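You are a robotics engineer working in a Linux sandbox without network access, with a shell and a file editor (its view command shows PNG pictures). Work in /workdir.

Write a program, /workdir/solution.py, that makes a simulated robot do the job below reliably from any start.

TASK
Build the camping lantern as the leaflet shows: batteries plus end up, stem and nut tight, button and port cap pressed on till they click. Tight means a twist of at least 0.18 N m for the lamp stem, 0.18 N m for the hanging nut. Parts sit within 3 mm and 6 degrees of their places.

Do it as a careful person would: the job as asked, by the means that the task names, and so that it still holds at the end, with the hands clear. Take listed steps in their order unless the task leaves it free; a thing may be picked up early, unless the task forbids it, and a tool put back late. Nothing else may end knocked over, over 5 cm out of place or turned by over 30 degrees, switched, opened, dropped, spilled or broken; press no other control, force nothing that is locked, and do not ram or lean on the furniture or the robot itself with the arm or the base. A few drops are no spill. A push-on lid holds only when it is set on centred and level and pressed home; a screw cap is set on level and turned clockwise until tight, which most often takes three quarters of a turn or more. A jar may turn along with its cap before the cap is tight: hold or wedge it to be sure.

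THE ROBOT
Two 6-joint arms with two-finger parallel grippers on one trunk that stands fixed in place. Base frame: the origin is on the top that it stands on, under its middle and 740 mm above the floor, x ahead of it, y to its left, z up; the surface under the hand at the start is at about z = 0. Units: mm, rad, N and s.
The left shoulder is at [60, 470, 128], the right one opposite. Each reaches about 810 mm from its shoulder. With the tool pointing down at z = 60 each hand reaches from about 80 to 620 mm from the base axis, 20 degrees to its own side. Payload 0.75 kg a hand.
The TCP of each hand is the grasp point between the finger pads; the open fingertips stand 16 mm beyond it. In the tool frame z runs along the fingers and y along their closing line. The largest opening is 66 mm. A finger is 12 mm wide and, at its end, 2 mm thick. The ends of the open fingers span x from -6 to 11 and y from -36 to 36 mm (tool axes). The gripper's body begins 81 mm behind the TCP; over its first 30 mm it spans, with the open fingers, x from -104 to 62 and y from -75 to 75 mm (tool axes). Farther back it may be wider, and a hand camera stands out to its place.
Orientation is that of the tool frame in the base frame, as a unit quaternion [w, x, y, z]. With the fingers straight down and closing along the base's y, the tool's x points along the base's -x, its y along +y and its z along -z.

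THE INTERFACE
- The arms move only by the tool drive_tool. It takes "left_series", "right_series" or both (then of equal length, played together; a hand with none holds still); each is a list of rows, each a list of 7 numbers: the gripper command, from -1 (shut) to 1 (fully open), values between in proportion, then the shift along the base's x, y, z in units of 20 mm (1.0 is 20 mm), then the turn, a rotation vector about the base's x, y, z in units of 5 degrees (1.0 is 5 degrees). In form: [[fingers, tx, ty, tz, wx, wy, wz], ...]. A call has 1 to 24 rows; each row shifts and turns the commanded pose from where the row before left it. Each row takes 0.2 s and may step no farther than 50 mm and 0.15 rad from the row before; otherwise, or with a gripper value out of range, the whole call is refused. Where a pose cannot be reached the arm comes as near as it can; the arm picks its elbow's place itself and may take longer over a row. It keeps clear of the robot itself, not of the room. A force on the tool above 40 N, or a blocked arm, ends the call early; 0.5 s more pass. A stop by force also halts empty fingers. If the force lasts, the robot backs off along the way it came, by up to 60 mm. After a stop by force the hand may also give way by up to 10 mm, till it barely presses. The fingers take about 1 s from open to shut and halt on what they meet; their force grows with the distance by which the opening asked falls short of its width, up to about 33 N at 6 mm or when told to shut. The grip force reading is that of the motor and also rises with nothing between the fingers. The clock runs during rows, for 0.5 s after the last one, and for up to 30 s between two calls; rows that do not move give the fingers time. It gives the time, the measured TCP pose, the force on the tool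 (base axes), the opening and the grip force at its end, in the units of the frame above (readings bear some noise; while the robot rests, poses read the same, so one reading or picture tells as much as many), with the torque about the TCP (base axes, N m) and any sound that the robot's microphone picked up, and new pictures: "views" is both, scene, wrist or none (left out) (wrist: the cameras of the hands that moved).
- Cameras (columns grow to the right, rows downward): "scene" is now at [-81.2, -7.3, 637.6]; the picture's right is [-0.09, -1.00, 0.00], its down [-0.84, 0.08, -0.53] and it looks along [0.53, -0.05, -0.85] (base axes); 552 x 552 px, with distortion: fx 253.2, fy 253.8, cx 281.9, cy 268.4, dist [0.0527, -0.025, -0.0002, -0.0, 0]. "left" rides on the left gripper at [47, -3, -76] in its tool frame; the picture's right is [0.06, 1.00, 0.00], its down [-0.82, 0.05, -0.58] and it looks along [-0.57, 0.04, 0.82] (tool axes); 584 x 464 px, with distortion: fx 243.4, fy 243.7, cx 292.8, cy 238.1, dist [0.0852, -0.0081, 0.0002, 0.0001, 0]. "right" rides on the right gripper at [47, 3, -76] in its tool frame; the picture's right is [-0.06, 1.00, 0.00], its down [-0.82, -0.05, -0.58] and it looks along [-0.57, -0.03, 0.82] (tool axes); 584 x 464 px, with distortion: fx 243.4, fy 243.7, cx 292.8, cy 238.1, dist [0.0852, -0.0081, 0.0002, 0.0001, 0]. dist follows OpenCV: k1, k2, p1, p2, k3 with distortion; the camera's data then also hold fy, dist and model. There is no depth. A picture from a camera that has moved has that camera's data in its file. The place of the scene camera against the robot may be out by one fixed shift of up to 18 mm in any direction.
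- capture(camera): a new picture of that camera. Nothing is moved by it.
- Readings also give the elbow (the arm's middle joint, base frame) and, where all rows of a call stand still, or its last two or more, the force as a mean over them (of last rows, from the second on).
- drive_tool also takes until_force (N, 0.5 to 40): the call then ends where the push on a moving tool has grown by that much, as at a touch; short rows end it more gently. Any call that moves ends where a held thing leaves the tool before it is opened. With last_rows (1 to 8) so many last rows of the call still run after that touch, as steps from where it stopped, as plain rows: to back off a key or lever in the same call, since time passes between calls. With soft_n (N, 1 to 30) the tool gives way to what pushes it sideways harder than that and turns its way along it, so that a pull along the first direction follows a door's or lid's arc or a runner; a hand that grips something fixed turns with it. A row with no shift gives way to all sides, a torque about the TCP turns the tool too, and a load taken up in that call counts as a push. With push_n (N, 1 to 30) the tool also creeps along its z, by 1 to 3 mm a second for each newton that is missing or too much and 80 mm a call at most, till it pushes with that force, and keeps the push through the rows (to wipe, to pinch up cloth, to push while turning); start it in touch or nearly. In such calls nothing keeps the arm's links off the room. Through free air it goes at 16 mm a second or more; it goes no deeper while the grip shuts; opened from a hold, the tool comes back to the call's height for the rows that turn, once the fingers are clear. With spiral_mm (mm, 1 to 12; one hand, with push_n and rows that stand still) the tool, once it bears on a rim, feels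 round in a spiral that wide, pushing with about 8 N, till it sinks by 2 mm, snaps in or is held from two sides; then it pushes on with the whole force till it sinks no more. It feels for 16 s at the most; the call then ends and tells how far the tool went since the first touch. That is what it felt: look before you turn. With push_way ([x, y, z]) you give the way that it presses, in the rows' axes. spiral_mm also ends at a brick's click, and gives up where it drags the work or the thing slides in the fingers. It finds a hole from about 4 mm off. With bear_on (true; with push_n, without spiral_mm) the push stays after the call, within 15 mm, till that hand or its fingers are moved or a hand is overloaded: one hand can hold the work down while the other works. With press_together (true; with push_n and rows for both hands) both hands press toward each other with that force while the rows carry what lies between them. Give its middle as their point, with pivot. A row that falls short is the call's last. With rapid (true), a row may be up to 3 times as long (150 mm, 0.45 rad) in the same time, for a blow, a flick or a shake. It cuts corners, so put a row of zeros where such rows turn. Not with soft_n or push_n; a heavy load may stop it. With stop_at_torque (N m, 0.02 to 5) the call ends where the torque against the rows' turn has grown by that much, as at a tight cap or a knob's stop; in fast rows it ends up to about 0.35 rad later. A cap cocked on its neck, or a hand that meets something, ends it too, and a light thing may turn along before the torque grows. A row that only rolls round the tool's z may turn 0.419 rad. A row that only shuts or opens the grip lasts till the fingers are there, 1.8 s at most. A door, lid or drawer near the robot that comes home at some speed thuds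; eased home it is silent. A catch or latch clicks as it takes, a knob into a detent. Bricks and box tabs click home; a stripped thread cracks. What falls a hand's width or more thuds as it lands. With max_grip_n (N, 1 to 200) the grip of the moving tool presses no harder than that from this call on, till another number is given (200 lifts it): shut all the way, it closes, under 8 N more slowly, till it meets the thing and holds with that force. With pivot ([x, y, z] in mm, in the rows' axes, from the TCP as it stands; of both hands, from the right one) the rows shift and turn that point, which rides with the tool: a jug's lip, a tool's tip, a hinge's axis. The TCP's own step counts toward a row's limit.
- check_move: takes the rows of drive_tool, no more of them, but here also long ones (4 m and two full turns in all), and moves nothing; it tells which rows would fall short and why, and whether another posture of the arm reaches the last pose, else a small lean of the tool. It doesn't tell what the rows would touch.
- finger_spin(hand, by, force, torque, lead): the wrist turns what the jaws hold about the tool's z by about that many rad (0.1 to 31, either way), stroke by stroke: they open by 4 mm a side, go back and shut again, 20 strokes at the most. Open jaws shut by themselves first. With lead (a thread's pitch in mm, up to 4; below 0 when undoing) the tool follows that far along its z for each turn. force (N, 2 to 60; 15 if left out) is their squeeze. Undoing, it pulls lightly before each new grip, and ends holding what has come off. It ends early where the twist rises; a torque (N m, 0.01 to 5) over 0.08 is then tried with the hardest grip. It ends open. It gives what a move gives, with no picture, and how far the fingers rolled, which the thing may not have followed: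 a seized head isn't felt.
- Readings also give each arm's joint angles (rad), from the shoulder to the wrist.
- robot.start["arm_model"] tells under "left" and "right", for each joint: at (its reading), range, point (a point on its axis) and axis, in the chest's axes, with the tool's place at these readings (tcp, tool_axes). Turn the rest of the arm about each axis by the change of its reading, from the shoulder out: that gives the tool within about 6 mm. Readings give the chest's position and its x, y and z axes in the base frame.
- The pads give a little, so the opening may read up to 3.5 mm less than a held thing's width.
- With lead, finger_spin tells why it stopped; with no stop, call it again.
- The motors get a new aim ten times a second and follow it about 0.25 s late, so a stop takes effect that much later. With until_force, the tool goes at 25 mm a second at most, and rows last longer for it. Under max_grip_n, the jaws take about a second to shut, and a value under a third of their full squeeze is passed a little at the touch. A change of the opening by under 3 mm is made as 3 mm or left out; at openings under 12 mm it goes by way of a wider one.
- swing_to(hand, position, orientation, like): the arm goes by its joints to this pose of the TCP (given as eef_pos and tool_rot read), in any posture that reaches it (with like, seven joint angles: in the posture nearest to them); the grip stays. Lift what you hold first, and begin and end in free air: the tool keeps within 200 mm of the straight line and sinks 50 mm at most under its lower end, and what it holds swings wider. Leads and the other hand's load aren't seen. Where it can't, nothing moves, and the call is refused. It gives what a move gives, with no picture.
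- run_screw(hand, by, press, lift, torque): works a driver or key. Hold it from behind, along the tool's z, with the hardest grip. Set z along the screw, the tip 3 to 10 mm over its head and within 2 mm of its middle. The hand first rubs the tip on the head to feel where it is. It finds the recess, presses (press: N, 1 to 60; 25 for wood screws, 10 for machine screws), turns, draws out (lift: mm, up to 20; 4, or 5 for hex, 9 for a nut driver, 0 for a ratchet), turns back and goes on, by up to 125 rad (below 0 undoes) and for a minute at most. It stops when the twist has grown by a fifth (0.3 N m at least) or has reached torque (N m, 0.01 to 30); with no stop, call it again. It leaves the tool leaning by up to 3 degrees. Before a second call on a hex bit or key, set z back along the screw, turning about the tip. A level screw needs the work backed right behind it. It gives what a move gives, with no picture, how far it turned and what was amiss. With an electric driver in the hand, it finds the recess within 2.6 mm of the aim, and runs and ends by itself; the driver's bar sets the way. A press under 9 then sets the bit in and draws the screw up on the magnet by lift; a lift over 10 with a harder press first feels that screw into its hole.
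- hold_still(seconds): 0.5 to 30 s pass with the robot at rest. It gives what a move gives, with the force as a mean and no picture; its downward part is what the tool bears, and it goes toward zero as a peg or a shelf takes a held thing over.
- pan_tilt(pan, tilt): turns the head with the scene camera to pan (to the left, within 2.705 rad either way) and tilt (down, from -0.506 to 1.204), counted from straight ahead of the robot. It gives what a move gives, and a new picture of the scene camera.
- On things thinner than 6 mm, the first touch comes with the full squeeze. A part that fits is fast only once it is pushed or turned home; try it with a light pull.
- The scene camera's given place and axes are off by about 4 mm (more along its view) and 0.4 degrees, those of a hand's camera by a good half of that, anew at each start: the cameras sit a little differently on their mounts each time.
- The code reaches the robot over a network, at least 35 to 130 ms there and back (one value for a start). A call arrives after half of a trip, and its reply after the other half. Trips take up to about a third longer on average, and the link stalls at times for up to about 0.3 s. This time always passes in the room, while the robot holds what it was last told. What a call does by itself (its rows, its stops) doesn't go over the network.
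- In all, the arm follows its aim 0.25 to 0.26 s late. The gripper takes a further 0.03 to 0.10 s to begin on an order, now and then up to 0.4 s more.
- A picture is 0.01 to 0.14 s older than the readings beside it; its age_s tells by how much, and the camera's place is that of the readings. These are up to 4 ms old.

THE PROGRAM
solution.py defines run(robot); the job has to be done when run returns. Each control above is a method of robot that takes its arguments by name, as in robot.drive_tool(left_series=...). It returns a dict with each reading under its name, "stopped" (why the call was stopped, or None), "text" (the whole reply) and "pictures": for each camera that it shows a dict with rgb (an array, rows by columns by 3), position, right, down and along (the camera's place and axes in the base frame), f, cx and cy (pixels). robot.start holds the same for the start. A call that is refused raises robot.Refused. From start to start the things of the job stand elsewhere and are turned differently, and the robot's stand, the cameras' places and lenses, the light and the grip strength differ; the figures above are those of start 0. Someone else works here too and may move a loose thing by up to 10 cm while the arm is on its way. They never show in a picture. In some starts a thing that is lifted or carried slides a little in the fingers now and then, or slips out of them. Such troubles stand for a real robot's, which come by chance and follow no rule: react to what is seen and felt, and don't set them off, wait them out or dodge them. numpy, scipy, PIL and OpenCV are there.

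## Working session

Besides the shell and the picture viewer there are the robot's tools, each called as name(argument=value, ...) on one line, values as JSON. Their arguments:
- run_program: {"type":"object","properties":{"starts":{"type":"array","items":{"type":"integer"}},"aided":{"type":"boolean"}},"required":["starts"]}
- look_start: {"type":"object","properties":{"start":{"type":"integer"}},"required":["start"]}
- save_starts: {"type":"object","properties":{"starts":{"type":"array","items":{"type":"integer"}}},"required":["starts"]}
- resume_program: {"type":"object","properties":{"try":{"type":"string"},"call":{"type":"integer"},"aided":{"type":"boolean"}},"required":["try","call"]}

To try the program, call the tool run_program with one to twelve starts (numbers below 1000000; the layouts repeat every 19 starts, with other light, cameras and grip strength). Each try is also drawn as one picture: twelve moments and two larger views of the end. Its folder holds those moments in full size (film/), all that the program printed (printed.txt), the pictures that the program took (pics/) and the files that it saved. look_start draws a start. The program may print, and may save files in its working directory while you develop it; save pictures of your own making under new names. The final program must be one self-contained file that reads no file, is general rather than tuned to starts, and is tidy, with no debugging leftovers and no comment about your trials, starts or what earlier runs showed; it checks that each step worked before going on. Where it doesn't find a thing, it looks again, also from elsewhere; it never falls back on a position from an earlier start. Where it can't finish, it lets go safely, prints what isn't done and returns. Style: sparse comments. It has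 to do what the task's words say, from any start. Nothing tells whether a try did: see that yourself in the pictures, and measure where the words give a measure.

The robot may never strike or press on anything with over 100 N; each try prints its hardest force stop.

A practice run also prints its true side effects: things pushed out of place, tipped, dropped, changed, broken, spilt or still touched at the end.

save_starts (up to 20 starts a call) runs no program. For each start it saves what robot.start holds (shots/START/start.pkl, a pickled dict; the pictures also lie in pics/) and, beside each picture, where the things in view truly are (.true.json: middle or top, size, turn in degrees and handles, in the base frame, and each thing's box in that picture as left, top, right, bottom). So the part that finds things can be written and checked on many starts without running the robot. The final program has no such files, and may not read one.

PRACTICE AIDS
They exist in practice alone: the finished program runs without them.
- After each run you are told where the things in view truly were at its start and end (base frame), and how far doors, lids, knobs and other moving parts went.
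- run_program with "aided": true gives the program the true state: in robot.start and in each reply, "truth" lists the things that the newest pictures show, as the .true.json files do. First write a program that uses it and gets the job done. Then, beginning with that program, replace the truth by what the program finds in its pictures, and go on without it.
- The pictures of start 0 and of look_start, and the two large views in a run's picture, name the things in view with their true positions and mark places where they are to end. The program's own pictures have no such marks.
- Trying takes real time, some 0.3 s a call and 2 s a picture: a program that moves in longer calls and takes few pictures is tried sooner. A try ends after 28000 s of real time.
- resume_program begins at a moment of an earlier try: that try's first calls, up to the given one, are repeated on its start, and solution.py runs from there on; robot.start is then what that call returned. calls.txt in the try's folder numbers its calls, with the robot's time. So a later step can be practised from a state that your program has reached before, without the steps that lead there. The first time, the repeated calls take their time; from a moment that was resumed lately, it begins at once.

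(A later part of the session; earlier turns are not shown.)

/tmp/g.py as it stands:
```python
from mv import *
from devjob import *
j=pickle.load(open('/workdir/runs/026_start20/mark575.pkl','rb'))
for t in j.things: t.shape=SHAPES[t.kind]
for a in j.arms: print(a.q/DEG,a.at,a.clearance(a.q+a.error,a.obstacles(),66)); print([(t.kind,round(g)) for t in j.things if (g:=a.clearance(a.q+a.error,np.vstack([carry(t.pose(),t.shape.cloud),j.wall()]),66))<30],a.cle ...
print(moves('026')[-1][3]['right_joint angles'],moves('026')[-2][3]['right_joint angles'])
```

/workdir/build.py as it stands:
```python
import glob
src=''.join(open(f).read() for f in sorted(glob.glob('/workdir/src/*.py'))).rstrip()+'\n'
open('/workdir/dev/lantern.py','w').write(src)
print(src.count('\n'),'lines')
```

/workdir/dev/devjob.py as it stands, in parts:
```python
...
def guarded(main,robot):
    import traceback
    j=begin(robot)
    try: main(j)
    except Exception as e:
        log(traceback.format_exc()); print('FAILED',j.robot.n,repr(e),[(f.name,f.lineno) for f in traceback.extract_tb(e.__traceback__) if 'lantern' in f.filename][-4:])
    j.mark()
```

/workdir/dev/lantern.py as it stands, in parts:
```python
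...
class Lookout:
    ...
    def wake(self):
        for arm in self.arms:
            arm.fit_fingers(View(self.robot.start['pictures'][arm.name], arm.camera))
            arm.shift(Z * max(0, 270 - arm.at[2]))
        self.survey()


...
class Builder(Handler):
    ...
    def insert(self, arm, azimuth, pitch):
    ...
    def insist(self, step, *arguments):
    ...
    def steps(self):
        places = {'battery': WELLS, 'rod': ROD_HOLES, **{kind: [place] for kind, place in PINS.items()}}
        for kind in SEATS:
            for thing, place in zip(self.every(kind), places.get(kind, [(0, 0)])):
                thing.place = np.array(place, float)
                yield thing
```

```bash
cd /workdir && cat src/e_arm.py src/f_job.py
```

```text
# ---------------------------------------------------------------- arms

SLACK = np.array([0.15, 0.25, 0.25, 0.25, 0.3, 0.25]) * DEG
SAG = np.array([0, 0.8, 0.8, 1, 1, 0]) * DEG
FINGER_EDGES = [((-4.08, 0.8, 8.24), (-23.22, 6.12, -44.62)), ((7.6, 0.07, 15.94), (2.22, -0.02, 15.76)),
                ((16.87, 20.51, -25.96), (9.66, 4.68, 10.17))]
FINGER_HULL = np.array([(-4, 0.8, 8), (2, 0, 16), (7.6, 0, 16), (9.7, 4.7, 10), (-32, 8, -68), (-32, 40, -68),
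                        (22, 31, -50), (22, 8, -58)])
MIRROR = np.array([1, -1, 1])
FINGER_BOXES = np.array([(-5, 10, 0, 6, 6, 16), (-10, 14, 1, 13, -8, 6), (-17, 18, 2, 21, -27, -8),
                         (-27, 23, 4, 32, -81, -27)], float).reshape(-1, 3, 2)
HAND_BOXES = np.array([(-22, 18, -76, 76, -108, -81), (-45, 15, -22, 22, -140, -85), (-130, -45, -25, 25, -140, -96),
                       (15, 62, -14, 14, -102, -72), (-42, 42, -42, 42, -235, -140)], float).reshape(-1, 3, 2)
FIXTURES = [hoops((52, 0), (52, 20), (52, 40)), np.vstack([hoops((34, z)) - X * z / 3 for z in range(0, 400, 20)])] + [
    hoops(*circles) + (x, y, 0) for y in (-470, 470)
    for x, *circles in ((60, (110, 0), (110, 15)), (60, (75, 40), (75, 70), (75, 100)), (-80, (65, 0), (65, 75)))]
PLAY = np.array([0.11, 0.21, 0.13, 0.1, 0.17, 0.1]) * DEG
STILL = np.array([0.05, 0.15, 0.1, 0.15, 0.15, 0.4]) * DEG
PAD = np.array([2.5, 0, 8])  # the middle of a grip in the tool frame
TIP = np.array([8.5, 0, 16])


def hand_boxes(width):
    finger = FINGER_BOXES + Y[:, None] * width / 2
    return np.vstack([finger, np.sort(finger * MIRROR[:, None]), HAND_BOXES])


HAND_CLOUD = box_cloud(hand_boxes(60))
LINK_CLOUD = corners((-24, 24) * 3)


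class Limb(Node):
    """Where an arm's tool truly is: the read joint angles plus lasting and passing errors."""

    def __init__(self, state, name, start):
        self.state, self.name, self.q = state, name, None
        self.shoulder = np.array([60, 470 if name == 'left' else -470, 128.0])
        self.offset, self.sag, self.slack = state.add(np.full(6, 2 * DEG)), state.add(SAG), state.add(SLACK)
        self.read(start)
        lens = inv(self.reading) @ camera_frame(start['pictures'][name])
        self.camera = Camera(state, self, lens, np.array([2.5, 2.5, 2.5, 0.3 * DEG, 0.3 * DEG, 0.3 * DEG]))

    def read(self, reply):
        w, x, y, z = reply[self.name + '_tool_rot']
        self.reading = frame(reply[self.name + '_eef_pos'], Rotation.from_quat([x, y, z, w]).as_matrix())
        q = inverse(self.shoulder, self.reading, strict=False)
        if self.q is not None:
            self.state.fade(self.slack, SLACK, np.exp(-norm(q - self.q) / 2))
        self.q, self.width = q, reply[self.name + '_width']
        tool, axes, points = forward(self.shoulder, q)
        self.lever = np.cross(carry(tool, -100 * Z) - points, axes)[:, 2] / 300

    @property
    def error(self):
        return self.state.x[self.offset] + self.state.x[self.sag] * self.lever + self.state.x[self.slack]

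    def pose(self):
        return forward(self.shoulder, self.q + self.error)[0]

    def gain(self):
        _, axes, points = forward(self.shoulder, self.q + self.error)
        G = np.zeros((6, len(self.state.x)))
        G[:, self.offset] = G[:, self.slack] = np.hstack([np.cross(points, axes), axes]).T
        G[:, self.sag] = G[:, self.offset] * self.lever
        return G

    def cloud(self, q):
        """Points all over the arm at true joint angles q."""
        tool, _, joints = forward(self.shoulder, q)
        links = [p + LINK_CLOUD for a, b in (joints[1:3], joints[2:4]) for p in np.linspace(a, b, 10)]
        return np.vstack(links + [carry(tool, HAND_CLOUD)])

    def pieces(self):
        """Point sets whose hulls make up the arm."""
        tool, _, joints = forward(self.shoulder, self.q + self.error)
        ball = corners((-28, 28) * 3)
        links = [np.vstack([a + (b - a) * f + ball for f in (t, t + 0.25)])
                 for a, b in (joints[1:3], joints[2:4]) for t in (0, 0.25, 0.5, 0.75)]
        finger = FINGER_HULL + Y * self.width / 2
        return [carry(tool, p) for p in (finger, finger * MIRROR, *map(corners, HAND_BOXES))] + links

    def mask(self, view):
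        for points in self.pieces()[:2 if view.camera is self.camera else None]:
            view.cover(points, 2)

    def fit_fingers(self, view):
        """Find how the camera sits on the hand from the edges of the open fingers."""
        p, t = (np.vstack(v)[::2] for v in zip(*[segment(a, b) for a, b in FINGER_EDGES]))
        p = p + Y * self.width / 2
        points = carry(self.pose(), np.vstack([p, p * MIRROR]))
        tangents = np.vstack([t, -t * MIRROR]) @ self.pose()[:3, :3].T
        state, start = self.state, self.state.x.copy()
        G = self.gain() - self.camera.gain()
        S = G @ state.P @ G.T
        for reach in (20, 16, 12, 9, 6, 4, 3, 3):
            uv, normals = view.trace(points, tangents)
            target, weight = view.edges(uv, -normals, reach, from_dark=True)
            miss, J = ((target - uv) * normals).sum(1), view.motion(points, normals)
            Jw = J.T * weight * view.shows(points) / (1 + (miss / (0.25 * reach)) ** 2)
            blend = inv(np.eye(6) + Jw @ J @ S)
            state.x = start + state.P @ G.T @ blend @ Jw @ (miss + J @ G @ (state.x - start))
        good = np.mean((weight * (abs(miss) < 1))[view.shows(points)]) > 0.6
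        if good:
            state.P = state.P - state.P @ G.T @ blend @ Jw @ J @ G @ state.P
        else:
            state.x = start
        return good


def between(A, B, f):
    return frame(A[:3, 3] + f * (B[:3, 3] - A[:3, 3]), rot(f * rotvec(B[:3, :3] @ A[:3, :3].T)) @ A[:3, :3])


def apart(A, B):
    return norm(B[:3, 3] - A[:3, 3]), norm(rotvec(B[:3, :3] @ A[:3, :3].T))


def tool_at(point, azimuth, pitch=0):
    R = heading(azimuth, pitch)
    return frame(point - R @ PAD, R)


class Arm(Limb):
    """An arm that moves to true poses, round whatever stands in its way."""

    def __init__(self, job, name):
        super().__init__(job.world.state, name, job.robot.start)
        self.job, self.lag, self.jaws, self.load = job, np.zeros(6), 1.0, None

    def joints(self, T):
        return inverse(self.shoulder, T)

    def outward(self, point):
        return bearing(point - self.shoulder)

    def play(self, q, way):
        """How far friction makes each joint trail its aim when it turns that way."""
        reach = norm((forward(self.shoulder, q)[2][3] - self.shoulder)[:2])
        return np.where(way > 0, PLAY, -PLAY - np.array([0, 0.002 * reach - 0.25, 0.33, 0, 0, 0]) * DEG)

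    def drive(self, path, rest=1, **options):
        """Take the joints through these readings, aiming past each by what friction holds back."""
        q, aim, rows = self.q, forward(self.shoulder, self.q + self.lag)[0], []
        start, moving = self.q, np.ptp([q, *path], axis=0) > STILL
        for goal in path:
            self.lag = np.where(moving, self.play(goal, goal - q), self.lag)
            q, last, aim = goal, aim, forward(self.shoulder, goal + self.lag)[0]
            distance, angle = apart(last, aim)
            n = int(max(distance / 48, angle / 0.145)) + 1
            step = np.r_[(aim - last)[:3, 3] / 20, rotvec(aim[:3, :3] @ last[:3, :3].T) / (5 * DEG)] / n
            rows += [[self.jaws, *step.tolist()]] * n
        rows += [[self.jaws] + [0] * 6] * rest
        for i in range(0, len(rows), 24):
            reply = self.job.call('drive_tool', **{self.name + '_series': rows[i:i + 24]}, **options)
            if reply['stopped']:
                break
        stuck = np.clip(self.lag + q - self.q, self.play(q, -PLAY), PLAY)
        self.lag = np.where(abs(self.q - start) > 0.08 * DEG, self.lag, stuck)
        if reply['stopped'] and 'push_n' not in options:
            self.lag = np.zeros(6)
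            raise Trouble(f"the {self.name} arm {reply['stopped']}")
        return reply

    def line(self, T, step=20, **options):
        """Move straight to a true tool pose."""
        start = self.pose()
        distance, angle = apart(start, T)
        n = int(max(distance, angle * 250) / step) + 3
        return self.drive([inverse(self.shoulder, between(start, T, (i + 1) / n), False) - self.error
                           for i in range(n)], **options)

    def settle(self, T, point=PAD, within=0.6):
        """Correct until the given point of the tool is where T puts it."""
        for _ in range(6):
            miss = carry(T, point) - carry(self.pose(), point)
            if norm(miss * (1, 1, 0.6)) < within and apart(self.pose(), T)[1] < DEG:
                break
            self.line(between(self.pose(), T, 0.7))

    def feed(self, T, point, step, give=7):
        """Lower a point of the tool to where T puts it, keeping it in line. False if something stops it short."""
        strain, R, target = 0, T[:3, :3], carry(T, point)
        while (miss := target - carry(self.pose(), point))[2] < -0.5:
            down = np.clip(-miss[2], 1.5, 2.5 if strain else step)
            self.line(frame(target - miss + np.r_[0.65 * miss[:2], -down] - R @ point, R))
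            sunk = (target - miss - carry(self.pose(), point))[2]
            strain = 0 if sunk > 0.4 * down else strain + down - sunk
            if strain > give:
                self.job.call('drive_tool', **{self.name + '_series': [[self.jaws, 0, 0, strain / 20, 0, 0, 0]]})
                return False
        return True

    def shift(self, by):
        self.line(shifted(self.pose(), by))

    def set_jaws(self, width, force=200):
        self.jaws = float(np.clip(width / 33 - 1, -1, 1))
        return self.drive([], rest=4 if force > 8 else 9, max_grip_n=force)

    def obstacles(self, ignore=(), alone=False):
        clouds = [carry(t.pose(), t.shape.cloud) for t in self.job.world.things
                  if t.known and t not in ignore and not (self.load and self.load in (t, t.parent))]
        other = [arm.cloud(arm.q + arm.error) for arm in self.job.arms if arm is not self and not alone]
        return np.vstack(clouds + FIXTURES + other + [self.job.wall()])

    def clearance(self, q, cloud, width, under_way=False):
        """The least gap between the arm at true joint angles q and the cloud or the table."""
        tool, _, joints = forward(self.shoulder, q)
        boxes = hand_boxes(width)
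        local = carry(inv(tool), cloud)
        local = local[norm(local + 70 * Z, axis=1) < 230][:, None]
        gaps = [norm(np.maximum(boxes[..., 0] - local, local - boxes[..., 1]).clip(0), axis=2).min(initial=60)]
        lowest = np.minimum(boxes[..., 0] * tool[2, :3], boxes[..., 1] * tool[2, :3]).sum(1) + tool[2, 3]
        gaps.append(lowest[0 if under_way else 8:].min() - 5)
        high = cloud[cloud[:, 2] > 105]
        for a, b in (joints[1:3], joints[2:4]):
            along = np.clip((high - a) @ (b - a) / 300 ** 2, 0, 1)[:, None]
            gaps.append(norm(high - a - along * (b - a), axis=1).min() - 35)
        if under_way and self.load:
            shape, T = self.load.shape, tool @ self.load.relative()
            x, y, z = carry(inv(T), cloud).T
            gaps.append(np.hypot((np.hypot(x, y) - shape.radius).clip(0), np.maximum(-z, z - shape.height).clip(0)).min())
            gaps.append(carry(T, shape.cloud)[:, 2].min())
        return min(gaps)

    def sweep(self, *stops):
        """Joint angles at short steps along straight lines in joint space."""
        path = []
        for a, b in zip(stops, stops[1:]):
            n = int(max(norm((b - a)[:3] * (500, 500, 400)) / 30, abs(b - a).max() / 0.11)) + 1
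            path += [a + (b - a) * (i + 1) / n for i in range(n)]
        return path

    def raised(self, q, height):
        """The posture with the tool at this height, drawn in as far as the reach demands."""
        T = forward(self.shoulder, q)[0]
        for inward in range(0, 300, 20):
            up = self.joints(shifted(T, Z * max(height - T[2, 3], 0) - level(q[0]) * inward))
            if up is not None:
                return up
        return q

    def travel(self, T):
        """Move to a pose in free air."""
        start, goal, cloud = self.q + self.error, self.joints(T), self.obstacles()
        if goal is None:
            raise Trouble('a pose is out of reach')

        def gap(q):
            return self.clearance(q, cloud, self.width, True)
        for rise in (20, 40, 60, 80) if gap(start) < 4 else ():
            if gap(start := self.raised(start, self.at[2] + rise)) > 4:
                break
        wanted = min(25, 0.8 * gap(start), 0.8 * gap(goal))
        heights = (0, 120, 170, 220, 270, 320, 370)
        plans = [(self.raised(start, h), self.raised(goal, h)) for h in heights]
        random = np.random.default_rng(0)
        plans += [(a, np.clip((a + b) / 2 + random.normal(0, 1, 6) * (0.3, 0.3, 0.3, 0, 0.2, 0.7), JOINT_MIN, JOINT_MAX), b)
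                  for _ in range(8) for a, b in plans[1:]]
        best, chosen = 2, None
        for stops in plans:
            path, least = self.sweep(start, *stops, goal), np.inf
            for q in path:
                least = min(least, gap(q))
                if least <= best:
                    break
            if least > best:
                best, chosen = least, path
            if best >= wanted and chosen:
                break
        if chosen is None:
            raise Trouble('no free way for the ' + self.name + ' arm')
        self.drive([q - self.error for q in self.sweep(self.q + self.error, start)[:-1] + chosen])


# ---------------------------------------------------------------- looking

KINDS = ['leaflet', 'base', 'hood', 'cover', 'rack', 'stem', *['rod'] * 4, 'reflector', 'diffuser', *['battery'] * 4, 'seal',
         'nut', 'button', 'cap', 'globe']
SLIDE = np.array([0.5, 0.1, 1, 0.005, 0.02, 0.01])


class Lookout:
    """The robot with its cameras, and what it knows of the table."""

    def __init__(self, robot):
        self.robot, self.world = robot, World()
        self.arms = [Arm(self, name) for name in ('left', 'right')]
        self.scene = Camera(self.world.state, None, camera_frame(robot.start['pictures']['scene']),
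                            np.array([10, 10, 10, 0.5 * DEG, 0.5 * DEG, 0.5 * DEG]))
        self.things = [self.world.add(kind) for kind in KINDS]
        self.base, self.rack = self.one('base'), self.one('rack')
        for thing, place in zip(self.every('stem') + self.every('rod'), [(0, 0)] + SOCKETS):
            thing.put(self.rack, upright(*place, RACK_BOARD[5]), np.zeros(6))
            thing.found = True

    def every(self, kind):
        return [t for t in self.things if t.kind == kind]

    def one(self, kind):
        return self.every(kind)[0]

    def other(self, arm):
        return self.arms[arm is self.arms[0]]

    def wall(self):
        leaflet = self.one('leaflet')
        T = upright(*leaflet.at, bearing(leaflet.pose()[:3, 0])) if leaflet.known else upright(480, 0)
        return carry(T, grid([215], range(-800, 800, 30), range(0, 450, 30)))

    def call(self, name, **arguments):
        reply = getattr(self.robot, name)(**arguments)
        if 'left_eef_pos' in reply:
            for arm in self.arms:
                arm.read(reply)
        for arm in self.arms:
            if arm.load and arm.width < 0.5 * arm.held_width:
                arm.held_width, arm.lag = 0, np.zeros(6)
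                raise Trouble(f'the {arm.load.kind} slipped in the fingers')
        return reply

    def picture(self, arm=None):
        """A new view from an arm's camera or from the scene camera."""
        name = arm.name if arm else 'scene'
        view = View(self.call('capture', camera=name)['pictures'][name], arm.camera if arm else self.scene)
        for a in self.arms:
            a.mask(view)
        if not arm:
            for points in FIXTURES:
                view.cover(points, 3)
        return view

    def turn_head(self, pan, tilt):
        T = camera_frame(self.call('pan_tilt', pan=pan, tilt=tilt)['pictures']['scene'])
        self.scene.local, self.scene.pivot = T, frame(T[:3, 3])
        self.world.state.loosen(self.scene.index, np.array([2, 2, 2, 0.2 * DEG, 0.2 * DEG, 0.2 * DEG]))

    def park(self, arm):
        side = np.sign(arm.shoulder[1])
        arm.travel(tool_at(arm.shoulder * (1, 1, 0) + (250, 30 * side, 290), 0.12 * side))

    def look(self, arm=None, first=None):
        """Take a picture and follow every thing in it. Returns the view and, by thing, whether it was seen."""
        view, seen = self.picture(arm), {}
        if arm and arm.load:
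            self.world.state.loosen(arm.load.index, SLIDE * (1 + 2 * (arm.load.kind == 'seal')))
        for thing in sorted(self.things, key=lambda t: (t.kind == 'globe', t is not first)):
            if thing.known and (not arm or norm(thing.middle - arm.camera.at) < 420):
                seen[thing] = self.world.fit(view, thing)
        return view, seen

    def find_rack(self, view, near, within):
        """The rack is told from the rods and stem that it still holds."""
        held = [t for t in self.things if t.parent is self.rack]
        self.rack.shape = rack_shape([tuple(t.local[:2, 3]) for t in held])
        found = self.world.search(view, self.rack, standing('rack'), near, within)
        self.rack.shape = SHAPES['rack']
        for thing in held:
            tilt = 0.015 * (thing.kind == 'rod')
            thing.put(self.rack, thing.local, np.array([1.5, 1.5, 0, tilt, tilt, 0]))
        return found

    def find(self, view, thing, within=np.inf):
        near = thing.middle
        if thing is self.rack:
            return self.find_rack(view, near, within)
        ways = [lying(thing.kind)] * (thing.kind == 'nut') + [standing(thing.kind)]
        return bool(thing.shape.skin) and any(self.world.search(view, thing, w, near, within) for w in ways)

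    def follow(self, arm, thing):
        """Make sure that the hand camera sees the thing where it is thought to be."""
        view, seen = self.look(arm, thing)
        if not seen.get(thing):
            lost = thing.parent if thing.parent and not seen.get(thing.parent) else thing
            was, lost.found = lost.at, False
            if not self.find(view, lost, 170) or norm(lost.at - was) > 12:
                raise Trouble(f'the {thing.kind} is not where it was')

    def glance(self):
        """Check the loose things with the scene camera, and look for those that have gone."""
        view, seen = self.look()
        for thing in self.things:
            if not thing.found:
                self.find(view, thing)
            elif not thing.parent and seen.get(thing) is False:
                thing.found = False
                self.find(view, thing, 140)
                thing.found = True

    def survey(self):
        """Clear the arms away and look over the table for whatever is missing."""
        for arm in self.arms:
            self.park(arm)
        for pan in (0, 0.45, -0.45):
            self.turn_head(pan, 1.05)
            self.glance()
            if all(thing.known for thing in self.things):
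                break
        if pan:
            self.turn_head(0, 1.05)

    def wake(self):
        for arm in self.arms:
            arm.fit_fingers(View(self.robot.start['pictures'][arm.name], arm.camera))
            arm.shift(Z * max(0, 270 - arm.at[2]))
        self.survey()
```

```bash
cd /workdir && cat src/g_skills.py src/h_build.py
```

```text
# ---------------------------------------------------------------- handling

GRIPS = {  # height on the thing when it stands and when it lies, width there, squeeze
    'base': (80, 0, 8, 200), 'button': (14, 12, 25, 25), 'cap': (14, 11, 18, 10), 'battery': (43, 41, 26, 200),
    'cover': (38, 0, 50, 200), 'stem': (60, 55, 25, 200), 'seal': (12.5, 0, 4.5, 200), 'diffuser': (62, 58, 36, 15),
    'globe': (96, 96, 56, 20), 'rod': (145, 140, 6, 200), 'reflector': (19.5, 0, 29, 200), 'hood': (36, 0, 44, 200),
    'nut': (14, 16, 33, 200)}
ASIDE = {'stem': (1.8, 0, 0), 'nut': (1.8, 0, 0), 'seal': (3, 27.8, 0)}
JOSTLE = np.array([1, 1, 0, 0, 0, DEG])


def grip_point(thing):
    return Z * GRIPS[thing.kind][int(thing.lies)]


def grip(kind, point, azimuth, pitch):
    """The tool pose that holds a thing with this point on its axis; the seal is held by its wall."""
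    return tool_at(np.maximum(point, (-np.inf, -np.inf, 10)) + heading(azimuth) @ ASIDE.get(kind, (0, 0, 0)), azimuth, pitch)


class Handler(Lookout):
    """Taking things up and setting them down."""

    def effort(self, arm, T, rise, width, cloud):
        """How awkward it is to come down to a tool pose from rise above it."""
        path = [arm.joints(shifted(T, Z * h)) for h in np.linspace(0, rise, int(rise / 25) + 2)]
        gap = all(q is not None for q in path) and min(arm.clearance(q, cloud, min(width, 66)) for q in path)
        return 20 / min(gap, 25) + 0.3 / min(path[0][4], 0.8) + abs(path[0][5]) / 2.6 if gap > 2 else np.inf

    def azimuths(self, arm, point):
        return arm.outward(point) + np.arange(-135, 136, 15) * DEG

    def taking(self, arm, thing, azimuth, pitch, cloud, T=None):
        """The effort to grip the thing where it is, or where T would put it."""
        point = carry(thing.pose() if T is None else T, grip_point(thing))
        return self.effort(arm, grip(thing.kind, point, azimuth, pitch), self.overhead(thing) + 50,
                           GRIPS[thing.kind][2] + 16, cloud)

    def overhead(self, thing):
        """How far above their grip the fingers are clear of the thing."""
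        top = GRIPS[thing.kind][2] / 2 if thing.lies else thing.shape.height - grip_point(thing)[2]
        return top + 10

    def make_way(self, arm, point):
        if norm((self.other(arm).at - point)[:2]) < 250:
            self.park(self.other(arm))

    def pick(self, arm, thing, azimuth, pitch):
        width, force = GRIPS[thing.kind][2:]
        clear, point, yaw = self.overhead(thing), grip_point(thing), thing.yaw

        def above(rise):
            T = grip(thing.kind, carry(thing.pose(), point), azimuth + (thing.yaw - yaw) * thing.lies, pitch)
            return shifted(T, Z * rise)
        self.make_way(arm, thing.at)
        arm.jaws = 1.0
        arm.travel(above(clear + 50))
        self.follow(arm, thing)
        arm.line(above(clear + 14))
        self.follow(arm, thing)
        arm.jaws = min((width + 16) / 33 - 1, 1)
        arm.settle(above(clear + 3), within=2)
        arm.line(above(4), rest=3)
        self.look(arm, thing)
        arm.settle(above(0), within=0.7)
        arm.set_jaws(0, force)
        if not max(width - 6, 1) < arm.width < width + 3:
            arm.set_jaws(width + 16)
            raise Trouble(f'the {thing.kind} is not in the grip')
        thing.pass_to(arm, np.array([0.3, 2, 0.3, 0.01, 0.01, 0.01]), PAD)
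        thing.pin(point, arm, Y, -ASIDE.get(thing.kind, (0, 0))[1], 0.3)
        arm.load, arm.held_width = thing, arm.width
        arm.shift(Z * 60)
        self.look(arm, thing)

    def holding(self, arm, foot, azimuth, pitch):
        """The tool pose that stands the held thing upright with its foot at the given point."""
        held, R = arm.load.relative(), heading(azimuth, pitch)
        for _ in range(2):
            R = rot(np.cross(R @ held[:3, 2], Z)) @ R
        return frame(foot - R @ held[:3, 3], R)

    def release(self, arm, parent):
        thing, arm.load = arm.load, None
        thing.pass_to(parent, np.array([1, 1, 1, 0.02, 0.02, 0]))
        arm.set_jaws(arm.width + (7 if thing.kind == 'seal' else 12))

    def room(self, thing, T, spare=()):
        """The gap on the table between the thing at T and everything else."""
        others = [carry(t.pose(), t.shape.cloud) for t in self.things
                  if t.known and thing not in (t, t.parent) and t not in spare]
        cloud = np.vstack(others + FIXTURES)
        return cKDTree(carry(T, thing.shape.cloud)[:, :2]).query(cloud[cloud[:, 2] < 150, :2])[0].min()

    def set_down(self, arm, T):
        """Put the held thing on the table in the pose T."""
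        thing = arm.load
        self.make_way(arm, T[:3, 3])
        arm.travel(shifted(T, Z * 45) @ inv(thing.relative()))
        self.look(arm, thing)
        arm.feed(shifted(T, Z * 8) @ inv(thing.relative()), PAD, 20)
        arm.feed(shifted(T, Z * -8) @ inv(thing.relative()), PAD, 3, give=4)
        self.release(arm, None)
        thing.put(None, T, 3 * JOSTLE * (1, 1, 1, 1, 1, thing.lies or thing is self.base), thing.middle)
        arm.shift(Z * (self.overhead(thing) + 30))
        self.follow(arm, thing)

    def move(self, thing, goals):
        """Carry the thing to the first of these poses that an arm can bring it to."""
        clouds = {arm: arm.obstacles([thing], alone=True) for arm in self.arms}
        for T in itertools.islice(goals, 12):
            turn, ways = rotvec(T[:3, :3] @ thing.pose()[:3, :3].T)[2], []
            for pitch, arm in itertools.product(np.arange(0, 51, 10) * DEG, self.arms):
                for azimuth in (thing.yaw, thing.yaw + PI) if thing.lies else self.azimuths(arm, thing.at):
                    if (cost := self.taking(arm, thing, azimuth, pitch, clouds[arm])) < np.inf:
                        cost += self.taking(arm, thing, azimuth + turn, pitch, clouds[arm], T) + 2 * pitch
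                        ways += [(cost, arm, azimuth, pitch)] * int(cost < np.inf)
            if ways:
                _, arm, azimuth, pitch = min(ways, key=lambda way: way[0])
                self.pick(arm, thing, azimuth, pitch)
                return self.set_down(arm, T)
        raise Trouble(f'no way to move the {thing.kind}')

    def places(self, thing, turns=(0,)):
        """Poses of the thing all over the middle of the table, the nearest first."""
        spots = sorted(grid(np.arange(130, 450, 20), np.arange(-300, 301, 20), [thing.at[2]]), key=lambda p: norm(p - thing.at))
        return (frame(p, rot(Z * turn * DEG) @ thing.pose()[:3, :3]) for p in spots for turn in turns)

    def post(self, arm, point, work):
        """Put the idle hand where it sees the point from the side, clear of the other hand's poses of work."""
        worker, best, chosen = self.other(arm), np.inf, None
        cloud = np.vstack([arm.obstacles()] + [worker.cloud(inverse(worker.shoulder, T, False)) for T in work]
                          + [carry(T @ worker.load.relative(), worker.load.shape.cloud) for T in work if worker.load])
        for distance, pitch, turn in itertools.product((170, 200, 240), range(70, 0, -10), range(-60, 61, 20)):
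            R = heading(arm.outward(point) + turn * DEG, pitch * DEG)
            T = frame(point - R @ (arm.camera.relative()[:3, 3] + distance * unit(Z - 0.3 * X)), R)
            q = arm.joints(T)
            cost = abs(turn) / 6 + abs(pitch - 45) + distance / 2 + 25 * abs(R[:, 1] @ work[0][:3, 1])
            if cost < best and q is not None and q[4] > 0.35 and T[2, 3] > 50 and arm.clearance(q, cloud, 66) > 25:
                best, chosen = cost, T
        if chosen is None:
            return self.park(arm)
        arm.jaws = 1.0
        arm.travel(chosen)

    def calibrate(self, arm):
        """Look at the base from several sides, which shows the errors of the arm's joints."""
        for turn, height in ((0, 200), (-70, 150), (70, 150)):
            azimuth = arm.outward(self.base.at) + turn * DEG
            for pitch in np.arange(0, 60, 10) * DEG:
                T = tool_at(self.base.at + Z * height - 40 * level(azimuth), azimuth, pitch)
                if self.effort(arm, T, 0, 66, arm.obstacles()) < 3:
                    arm.travel(T)
                    self.follow(arm, self.base)
                    break
        self.park(arm)


# ---------------------------------------------------------------- building

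SEATS = {  # heights of a part's foot: clear of what it goes on, where fits begin, as far as it is lowered, and home
    'button': (48, [48], 44, 41.5), 'cap': (48, [48], 44, 41.5), 'battery': (40, [40], 11, 12), 'cover': (100, [80], 41, 42),
    'stem': (100, [100], 94, 88), 'seal': (225, [88], 85, 70), 'diffuser': (225, [168], 87.5, 88),
    'globe': (225, [88], 77, 78), 'rod': (72, [40], 23, 20), 'reflector': (225, [225, 178], 171, 172),
    'hood': (225, [208], 179, 180), 'nut': (225, [225], 221, 217)}
PITCHES = {'seal': [50]}
TIGHT = 0.33


class Builder(Handler):
    """The steps of the leaflet."""

    def spot(self, thing, z):
        return carry(self.base.pose(), (*thing.place, z))

    def foot(self, thing):
        return carry(inv(self.base.pose()), thing.at)

    def plan(self, thing):
        """The arm for a part, and the azimuth and pitch of its hand for taking it and for fitting it."""
        top, _, low, _ = SEATS[thing.kind]
        seat, best, chosen = self.spot(thing, low) + grip_point(thing), np.inf, None
        for arm in self.arms:
            cloud = arm.obstacles([thing] + self.every('stem') * (thing.kind == 'seal'), alone=True)
            if thing.lies:
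                ways = [([thing.yaw], p, p + 90) for p in (-38, -30, -20, -10, 0)] + [([thing.yaw + PI], 50, -40)]
            else:
                ways = [(self.azimuths(arm, thing.at), p, p) for p in PITCHES.get(thing.kind, range(0, 41, 10))]
            for azimuths, before, after in ways:
                cost = (abs(before) + abs(after)) * DEG
                first, take = min((self.taking(arm, thing, a, before * DEG, cloud), a) for a in azimuths)
                if cost + first + 1 < best:
                    second, give = min((self.effort(arm, grip(thing.kind, seat, a, after * DEG), top - low + 20,
                                                    GRIPS[thing.kind][2] + 12, cloud), a) for a in self.azimuths(arm, seat))
                    if cost + first + second < best:
                        best, chosen = cost + first + second, (arm, (take, before * DEG), (give, after * DEG))
        return chosen

    def handy(self, point, margin=0):
        """Whether a lantern there is near enough for one hand to screw its nut on and for the other to help."""
        near, far = sorted(norm((point - arm.shoulder)[:2]) for arm in self.arms)
        return near < 498 - margin and far < 630 - 2 * margin and point[0] > 150

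    def draw_near(self):
        """Bring the base within good reach, clearing small parts from its new place if need be."""
        small = [t for t in self.things if t.kind in SEATS and not t.parent]
        for _ in range(5):
            if self.handy(self.base.at):
                return
            goals = [T for T in self.places(self.base, (0, -20, 20)) if self.handy(T[:3, 3], 14)]
            free = [T for T in goals if self.room(self.base, T) > 14]
            if free:
                self.move(self.base, free)
                continue
            T = min((T for T in goals if self.room(self.base, T, small) > 14), key=lambda T: len(self.hindering(T, small)))
            thing = self.hindering(T, small)[0]
            self.move(thing, (P for P in self.places(thing) if apart(P, T)[0] > 160 and self.room(thing, P) > 35))
        raise Trouble('the base cannot be brought within reach')

    def hindering(self, T, things):
        tree = cKDTree(carry(T, self.base.shape.cloud)[:, :2])
        return [t for t in things if tree.query(carry(t.pose(), t.shape.cloud)[:, :2])[0].min() < 16]

    def compare(self, arm, jostled=0.7):
        self.world.state.loosen(self.base.index, jostled * JOSTLE)
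        seen = [self.look(a, self.base)[1] for a in (arm, self.other(arm))]
        if not any(s.get(self.base) for s in seen):
            self.base.found = False
            raise Trouble('the base is not where it was')
        return {thing for s in seen for thing in s if s[thing]}

    def insert(self, arm, azimuth, pitch):
        thing = arm.load
        top, fits, low, _ = SEATS[thing.kind]

        def at(z):
            return self.holding(arm, self.spot(thing, z), azimuth, pitch)

        def lower(z, step):
            return arm.feed(at(z), thing.relative()[:3, 3], step)
        self.post(self.other(arm), self.spot(thing, 0.8 * fits[0]), [at(z) for z in np.linspace(low, top + 30, 6)])
        arm.travel(at(top + 20))
        self.compare(arm)
        for fit in fits:
            lower(fit + 10, 12)
            for _ in range(4):
                self.compare(arm)
                if not lower(max(fit - 4, low), 2) and thing.at[2] > fit - 2.5:
                    arm.drive([], rest=4, push_n=8, spiral_mm=3, push_way=[0, 0, -1])
                if thing.at[2] < fit - 2.5:
                    break
                arm.line(at(thing.at[2] + 10))
            else:
                raise Trouble(f'the {thing.kind} does not go on')
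        if not lower(low, 8) and thing.at[2] > low + 3:
            arm.drive([], rest=4, push_n=10, spiral_mm=3, push_way=[0, 0, -1])
        self.compare(arm)

    def put_on(self, thing):
        if not (plan := self.plan(thing)):
            shared = (T for T in self.places(thing, range(60, 360, 60) if thing.lies else (0,))
                      if all(norm(T[:3, 3] - arm.shoulder) < 580 for arm in self.arms) and self.room(thing, T) > 40)
            self.move(thing, shared)
            raise Trouble(f'the {thing.kind} was hard to get at')
        arm, take, give = plan
        self.pick(arm, thing, *take)
        self.insert(arm, *give)
        self.release(arm, self.base)
        arm.shift(Z * 30)
        self.compare(arm, 2)
        arm.shift(Z * 15 - 45 * level(give[0]) * (thing.kind == 'seal'))
        thing.fitted = True

    def approach(self, thing, z, rise, width, pitches):
        """Bring the better placed hand to rise above a height on a fitted part. Returns its arm, azimuth and pitch."""
        point, ways = self.spot(thing, z), []
        for arm in self.arms:
            cloud = arm.obstacles([thing], alone=True)
            ways += [(self.effort(arm, tool_at(point, a, p * DEG), rise, width, cloud) + 3 * p * DEG
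                      + apart(arm.pose(), tool_at(point, a, p * DEG))[1] / 3 + norm(point - arm.shoulder) / 200, arm, a, p * DEG)
                     for a in self.azimuths(arm, point) for p in pitches]
        cost, arm, azimuth, pitch = min(ways, key=lambda way: way[0])
        if cost == np.inf:
            raise Trouble(f'no hand gets at the fitted {thing.kind}')
        self.post(self.other(arm), self.spot(thing, 0.8 * z), [tool_at(point + Z * h, azimuth, pitch) for h in (0, rise)])
        arm.set_jaws(width)
        arm.travel(tool_at(point + Z * rise, azimuth, pitch))
        self.compare(arm)
        return arm, azimuth, pitch

    def press(self, thing):
        """Press the button or the cap with shut fingertips till it clicks."""
        arm, azimuth, pitch = self.approach(thing, 66, 30, 0, (0, 10, 20))
        arm.settle(shifted(tool_at(self.spot(thing, 76), azimuth, pitch), -8 * pitch * level(azimuth)), within=1)
        reply = arm.drive([], rest=10, push_n=28, push_way=[0, 0, -1])
        print('pressed', carry(arm.pose(), TIP)[2])
        arm.shift(Z * 40)

    def slide_seal(self, seal):
        """Push the seal down its boss with a fingertip on either side."""
        arm, azimuth, pitch = self.approach(seal, 87, 40, 52.3, (50,))
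        R = heading(azimuth, pitch)
        for _ in range(3):
            arm.settle(frame(self.spot(seal, 99) - R @ TIP, R), TIP, within=0.8)
            print('above', carry(inv(self.base.pose()) @ arm.pose(), TIP), arm.width)
            arm.drive([], rest=12, push_n=14, push_way=[0, 0, -1])
            print('pushed', carry(inv(self.base.pose()) @ arm.pose(), TIP), arm.width)
            seal.put(self.base, upright(0, 0, carry(arm.pose(), TIP)[2] - 8), np.array([1, 1, 3, 0.05, 0.05, 0]))
            arm.shift(Z * 30)
            if seal in self.compare(arm, 2) and seal.at[2] < 72:
                break
        arm.shift(-45 * level(azimuth))

    def brace(self, arm, work):
        """Hold the base down with the idle hand's fingertips, clear of the other hand's poses of work."""
        worker, best, chosen = self.other(arm), -np.inf, None
        fixed = arm.obstacles([self.base], alone=True)
        moving = np.vstack([worker.cloud(inverse(worker.shoulder, T, False)) for T in work])
        for side, pitch, turn, roll in itertools.product(range(4), (30, 40, 50, 60), range(-60, 61, 20), (0, -1, 1)):
            point = carry(self.base.pose(), (58 + 3 * (side == 3)) * level(side * PI / 2) + Z * DECK)
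            R = heading(arm.outward(point) + turn * DEG, pitch * DEG) @ rot(Z * roll * PI / 2)
            T = frame(point - R @ (5, 0, 16), R)
            q = arm.joints(T)
            if q is not None and q[4] > 0.35 and arm.joints(shifted(T, Z * 15 - 30 * R[:, 2])) is not None:
                merit = min(arm.clearance(q, fixed, 0), 6) * 5 - abs(turn) / 20 - pitch / 20 + 30
                if merit > best and (merit := merit - max(30 - arm.clearance(q, moving, 0), 0)) > best:
                    best, chosen = merit, T
        arm.jaws = -1.0
        arm.travel(shifted(chosen, Z * 15 - 30 * chosen[:3, 2]))
        arm.line(shifted(chosen, Z * 8))
        arm.settle(shifted(chosen, Z * 5), within=1)
        arm.drive([], rest=8, push_n=12, push_way=[0, 0, -1], bear_on=True)

    def twist(self, arm, angle, rows, **options):
        """Roll the wrist clockwise by an angle a row. Returns the torque against it and whether it was stopped."""
        axis = arm.reading[:3, 2]
        series = [[arm.jaws, 0, 0, 0, *(axis * angle / (5 * DEG)).tolist()]] * rows + [[arm.jaws] + [0] * 6] * 3
        reply = self.call('drive_tool', **{arm.name + '_series': series}, **options)
        return -axis @ reply[arm.name + '_torque'], bool(reply['stopped'])

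    def stroke(self, arm):
        """Turn as far as the wrist allows, and gently once it gets stiff. True when the thread is tight."""
        while arm.q[5] < 2.6:
            torque, stopped = self.twist(arm, 0.1, min(int((2.7 - arm.q[5]) / 0.1), 20), stop_at_torque=0.1)
            for _ in range(20 * (stopped or torque > 0.15)):
                if arm.q[5] < 2.95 and self.twist(arm, 0.015, 1)[0] > TIGHT:
                    return True
        return False

    def screw(self, thing):
        height, _, width, _ = GRIPS[thing.kind]
        arm = self.approach(thing, thing.at[2] + height, 30, width + 14, (0,))[0]
        helper = self.other(arm)
        arm.line(grip(thing.kind, self.spot(thing, thing.at[2] + height + 3), bearing(-arm.pose()[:3, 0]), 0))
        self.brace(helper, [arm.pose() @ upright(0, 0, 10, a) for a in np.arange(0, 2 * PI, 0.4)])
        for _ in range(10):
            thing.put(self.base, upright(0, 0, thing.at[2]), np.array([0.2, 0.2, 1.5, 0.003, 0.003, 0]))
            arm.drive(arm.sweep(arm.q, np.r_[arm.q[:5], -2.7]))
            self.world.state.loosen(self.base.index, 2 * JOSTLE)
            self.look(arm, self.base)
            arm.settle(grip(thing.kind, carry(thing.pose(), Z * height), bearing(-arm.pose()[:3, 0]), 0))
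            arm.set_jaws(0)
            tight = self.stroke(arm)
            arm.set_jaws(arm.width + 14)
            if tight:
                break
        helper.shift(Z * 20 - 30 * helper.pose()[:3, 2])
        arm.shift(Z * 30)
        self.compare(arm, 3)

    def install(self, thing):
        self.glance()
        if not thing.known:
            raise Trouble(f'the {thing.kind} is nowhere to be seen')
        self.draw_near()
        if not thing.fitted:
            self.put_on(thing)
        finish = {'button': self.press, 'cap': self.press, 'seal': self.slide_seal, 'stem': self.screw, 'nut': self.screw}
        if thing.kind in finish:
            finish[thing.kind](thing)

    def recover(self):
        for arm in self.arms:
            if arm.load:
                arm.drive([], rest=6)
                if arm.width > 1.5:
                    raise RuntimeError('still held')
                arm.load.put(None, arm.load.pose(), np.zeros(6))
                arm.load.found, arm.load = False, None
        if not all(thing.known for thing in self.things):
            self.survey()

    def insist(self, step, *arguments):
        for attempt in range(4, -1, -1):
            try:
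                self.recover()
                return step(*arguments)
            except Trouble:
                if not attempt:
                    raise

    def steps(self):
        places = {'battery': WELLS, 'rod': ROD_HOLES, **{kind: [place] for kind, place in PINS.items()}}
        for kind in SEATS:
            for thing, place in zip(self.every(kind), places.get(kind, [(0, 0)])):
                thing.place = np.array(place, float)
                yield thing
```

```bash
cd /workdir && cat dev/devjob.py dev/ed.py dev/see.py dev/mv.py dev/g.py; ls runs | tail -5; ls
```

```text
from dbg import *
import time,os,lantern
def log(*a,loud=False,**k):
    with open('log.txt','a') as f: print(*a,file=f,**k)
    if loud: print(*a,**k)
class Tap:
    """logs calls; pictures go to png files"""
    def __init__(s,robot,n=0): s.r=robot; s.start=robot.start; s.log=[('start',{},robot.start)]; s.Refused=robot.Refused; s.n=n; s.last=robot.start
    def __getattr__(s,n):
        if n.startswith('__'): raise AttributeError(n)
        def f(**k):
            s.n+=1; r=getattr(s.r,n)(**k)
            if n=='capture': s.pic=r['pictures'][k['camera']]
            else:
                s.last=r
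                with open('moves.pkl','ab') as f: pickle.dump((s.n,n,k,{a:b for a,b in r.items() if a not in('pictures',)}),f)
                extra={a:b for a,b in r.items() if not a.startswith(('left','right','chest','head','pictures','text')) and a!='t' and b}
                extra.pop('stops so far',0)
                pass
                if extra: log(' ',s.n,n,' '.join(f'{a}: {str(b)[:70 if a=='stopped' else 200]}' for a,b in extra.items() if not a.startswith('stopped ')),loud=True)
            return r
        return f
def show(seen): return ' '.join(f"{'' if ok else '!'}{t.kind[:4]}:{t.support:.2f},{t.surprise:.0f}" for t,ok in seen.items() if ok is not None)
Top=getattr(lantern,'Builder',None) or Handler
class Dev(Top):
    verbose=0
    def __getstate__(s): return {k:v for k,v in s.__dict__.items() if k!='robot'}
    def picture(s,arm=None):
        v=super().picture(arm); os.makedirs('st',exist_ok=True); p=dict(s.robot.pic); p['rgb']=cv2.imencode('.png',p['rgb'])[1]
        pickle.dump((s,arm and arm.name,p),open(f'st/{s.robot.n:04d}.pkl','wb')); return v
    def look(s,arm=None,*a,**k):
        v,seen=super().look(arm,*a,**k)
        log(' ',s.robot.n,'look',arm.name[0] if arm else 's',show(dict(list(seen.items())[:3])),' '.join('!'+t.kind[:4] for t,ok in list(seen.items())[3:] if ok is False),*[(s.foot(x.load).round(1),round(lean(x.load.pose())/DEG,1),seen.get(x.load),x.width) for x in s.arms if x.load])
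        return v,seen
    def mark(s,tag=''):
        pickle.dump(s,open(f'mark{s.robot.n}.pkl','wb')); print('MARK',s.robot.n,tag)
    def say(s,arm,tag,goal=None):
        r=s.robot.last; o=''
        if tag=='dn': print('(%.1f %.1f %.1f F%.0f)'%(*(s.foot(arm.load)-(*goal,0)),r[arm.name+'_ft_force'][2]),end=''); return
        if arm.load:
            B=inv(s.base.pose())@arm.load.pose(); p=B[:3,3].copy()
            if goal is not None: p[:2]-=goal[:2]
            o='foot %s tilt %.1f'%(p.round(1),lean(B)/DEG)
        print(' ',s.robot.n,tag,o,'w %.1f'%arm.width,'F',r[arm.name+'_ft_force'],r['stopped'] or '',r.get('sound') or r.get('sounds') or '')
def begin(robot): return Dev(Tap(robot))
def resume(robot,run,n):
    j=pickle.load(open(glob.glob(f'/workdir/runs/{run}*/mark{n}.pkl')[0],'rb')); j.robot=Tap(robot,n)
    for t in j.things: t.shape=SHAPES[t.kind]
    for a in j.arms:
        if 'left_eef_pos' in robot.start: a.read(robot.start)
    return j
def moment(run,n):
    """the job before a picture, and the view"""
    j,name,p=pickle.load(open(min(glob.glob(f'/workdir/runs/{run}*/st/*.pkl'),key=lambda f:abs(int(f[-8:-4])-n)),'rb')); p['rgb']=cv2.imdecode(p['rgb'],1)
    for t in j.things: t.shape=SHAPES[t.kind]
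    class R:
        def capture(s,camera): return {'pictures':{camera:p}}
    for a in j.arms:
        if not hasattr(a,"sag"): a.sag=j.world.state.add(np.zeros(6)); a.lever=np.zeros(6)
    for t in j.things:
        if 'known' in t.__dict__: t.found=t.__dict__.pop('known'); t.fitted=False
    if not j.rack.found and not j.one('stem').parent:
        for thing, place in zip(j.every('stem') + j.every('rod'), [(0, 0)] + SOCKETS): thing.put(j.rack, upright(*place, RACK_BOARD[5]), np.zeros(6)); thing.found = True
    j.robot=R(); j.__class__=Top; arm=name and j.arms[name=='right']
    return j,arm
Shape.__reduce__=lambda s:(int,())
_line=Arm.line
def line(s,T,*a,**k):
    r=_line(s,T,*a,**k); j=s.job
    if s.load and s.load is not j.base and getattr(s.load,'place',None) is not None:
        f=j.foot(s.load)-(*s.load.place,0)
        if norm(f[:2])<30: log('(%.1f %.1f %.1f F%.0f)'%(*f,r[s.name+'_ft_force'][2]),end='')
    return r
Arm.line=line
def wrapm(name,loud,after=None):
    if not hasattr(Top,name): return
    def f(s,*a,**k):
        d=' '.join(x.kind if isinstance(x,Thing) else x.name[0] if isinstance(x,Arm) else '%.0f'%(x/DEG) if isinstance(x,float) and name=='pick' else '' for x in a)
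        log('\n%d %s %s'%(s.robot.n,name,d))
        try: r=getattr(Top,name)(s,*a,**k)
        except Trouble as e: log(s.robot.n,name,d,'TROUBLE',e,loud=not getattr(e,'told',0)); e.told=1; raise
        log(s.robot.n,name,' '.join(d.split()),after(s,r,*a,**k) if after else '',loud=loud); return r
    setattr(Dev,name,f)
wrapm('pick',0,lambda s,r,arm,t,*a,**k:'w%.1f'%arm.width)
wrapm('move',1,lambda s,r,t,*a:t.at.round())
wrapm('install',1,lambda s,r,t,*a,**k:'%s tilt %.1f'%((s.foot(t)-(*t.place,0)).round(1),lean(t.pose())/DEG))
def twist(s,arm,*a,**k):
    r=Top.twist(s,arm,*a,**k); log('[%.1f %.2f%s z%.1f]'%(arm.q[5]/DEG,r[0],'S'*r[1],arm.at[2]),end=''); return r
Dev.twist=twist
for n in ('post','brace','park','release','approach','survey'): wrapm(n,0)
def guarded(main,robot):
    import traceback
    j=begin(robot)
    try: main(j)
    except Exception as e:
        log(traceback.format_exc()); print('FAILED',j.robot.n,repr(e),[(f.name,f.lineno) for f in traceback.extract_tb(e.__traceback__) if 'lantern' in f.filename][-4:])
    j.mark()
def sub(f,a,b):
    f='/workdir/src/'+f if '/' not in f else f
    s=open(f).read(); assert s.count(a)==1,(f,a,s.count(a)); open(f,'w').write(s.replace(a,b))
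def cut(f,a,b,new):
    """replace from the start of a up to (not including) b"""
    f='/workdir/src/'+f if '/' not in f else f
    s=open(f).read(); assert s.count(a)==1,(f,a,s.count(a)); i=s.index(a); j=s.index(b,i+1) if b else len(s); open(f,'w').write(s[:i]+new+s[j:])
"""see.py RUN [kind] n n n : overlays after the look"""
from devjob import *
cv2.imwrite('/workdir/v/z.png',np.zeros((8,8,3),np.uint8)); run=sys.argv[1]; a=sys.argv[2:]; kind=None; dots=True; ims=[]
for n in a:
    if n=='raw': dots=False; continue
    if n=='dots': dots=True; continue
    if n=='all': kind=None; continue
    if not n.isdigit(): kind=n; continue
    j,arm=moment(run,int(n)); v,seen=j.look(arm)
    if kind:
        k,*pad=kind.split(':'); t=min(j.every(k),key=lambda t:min(norm(t.middle-x.at) for x in j.arms) if t.known else 1e9)
        im=zoom(j.world,v,t,size=340,pad=float(pad[0]) if pad else 1.5,dots=dots)
    else: im=overlay(j.world,v,1 if len(a)>2 else 2,flip=bool(arm),mask=False,things=None if dots else [Thing(Filter(),'cap')])
    cv2.putText(im,n,(4,16),0,.55,(0,255,255),2); ims.append(im)
tile(ims,min(len(ims),4 if kind else 2))
"""mv.py RUN a b : the moves"""
from dbg import *
def moves(run):
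    f=open(glob.glob(f'/workdir/runs/{run}*/moves.pkl')[0],'rb'); out=[]
    while 1:
        try: out.append(pickle.load(f))
        except EOFError: return out
if __name__=='__main__':
  for n,name,k,r in moves(sys.argv[1]):
    if int(sys.argv[2])<=n<=int(sys.argv[3]):
        for h in ('left','right'):
            if h+'_series' in k or k.get('hand')==h:
                rows=np.array(k.get(h+'_series',[[0]*7]))
                print(n,name[:6],h[0],'t%.0f'%r['t'],len(rows),'j%.2f'%rows[-1,0],(rows[:,1:4].sum(0)*20).round(1),{a:b for a,b in k.items() if 'series' not in a and a!='hand'} or '',r[h+'_eef_pos'],'w',r[h+'_width'],'g',r[h+'_finger_force'],'F',r[h+'_ft_force'],*(['T',r[h+'_torque']] if len(sys.argv)>4 else []),(r['stopped'] or '')[:60],r.get('heard') or '')
from devjob import *
for s in range(10):
    j,_=moment(f'007_start{s}',0) if not os.path.exists(f'/workdir/runs/007_start{s}/log.pkl') else (None,None)
    from surv import setup
    j,v=setup(f'007_start{s}'); j.__class__=Top
    for t in j.things: t.known or j.find(v,t)
    out=[s,j.base.at[:2].round(),j.handy(j.base.at)]; t0=time.time()
    if not j.handy(j.base.at):
        goals = [T for T in j.places(j.base, (0, -20, 20)) if j.handy(T[:3, 3], 14)]
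        free = [T for T in goals if j.room(j.base, T) > 14]; out+=[len(goals),len(free)]
        if free: out+=[free[0][:2,3]]; j.base.put(None,free[0],np.zeros(6))
    for t in j.steps():
        p=j.plan(t); out.append(t.kind[:3]+':'+(p[0].name[0]+'%.0f'%(p[1][1]/DEG) if p else 'NONE'))
        t.put(j.base,upright(*t.place,SEATS[t.kind][3]),np.zeros(6))
    print(*out,round(time.time()-t0))
022_start39
023_start20
024_start20
025_start20
026_start20
build.py
dev
pics
runs
shots
solution.py
src
start0
v
```

View /workdir/start0/pics/000_scene.png

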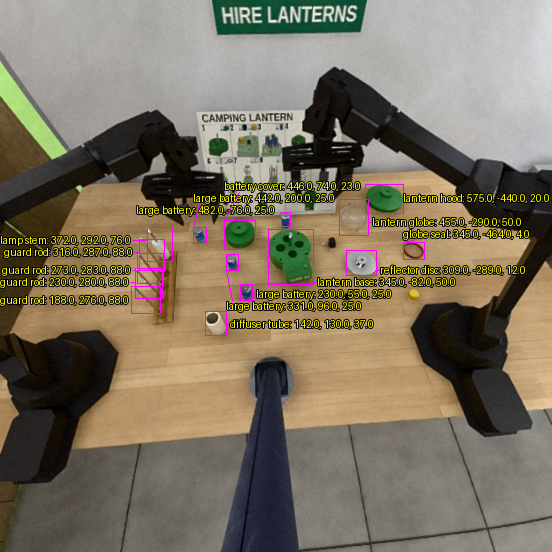

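```bash
cd /workdir && cat > solution.py <<'EOF'
import sys; sys.path.insert(0,'/workdir/dev')
from devjob import *
def main(j):
    j.wake()
    for a in j.arms: j.insist(j.calibrate,a)
    for t in j.steps():
        if t.kind in ('button','cap','battery'): continue
        j.insist(j.install,t)
def run(robot): guarded(main,robot)
EOF
python build.py
```

```text
1531 lines
```

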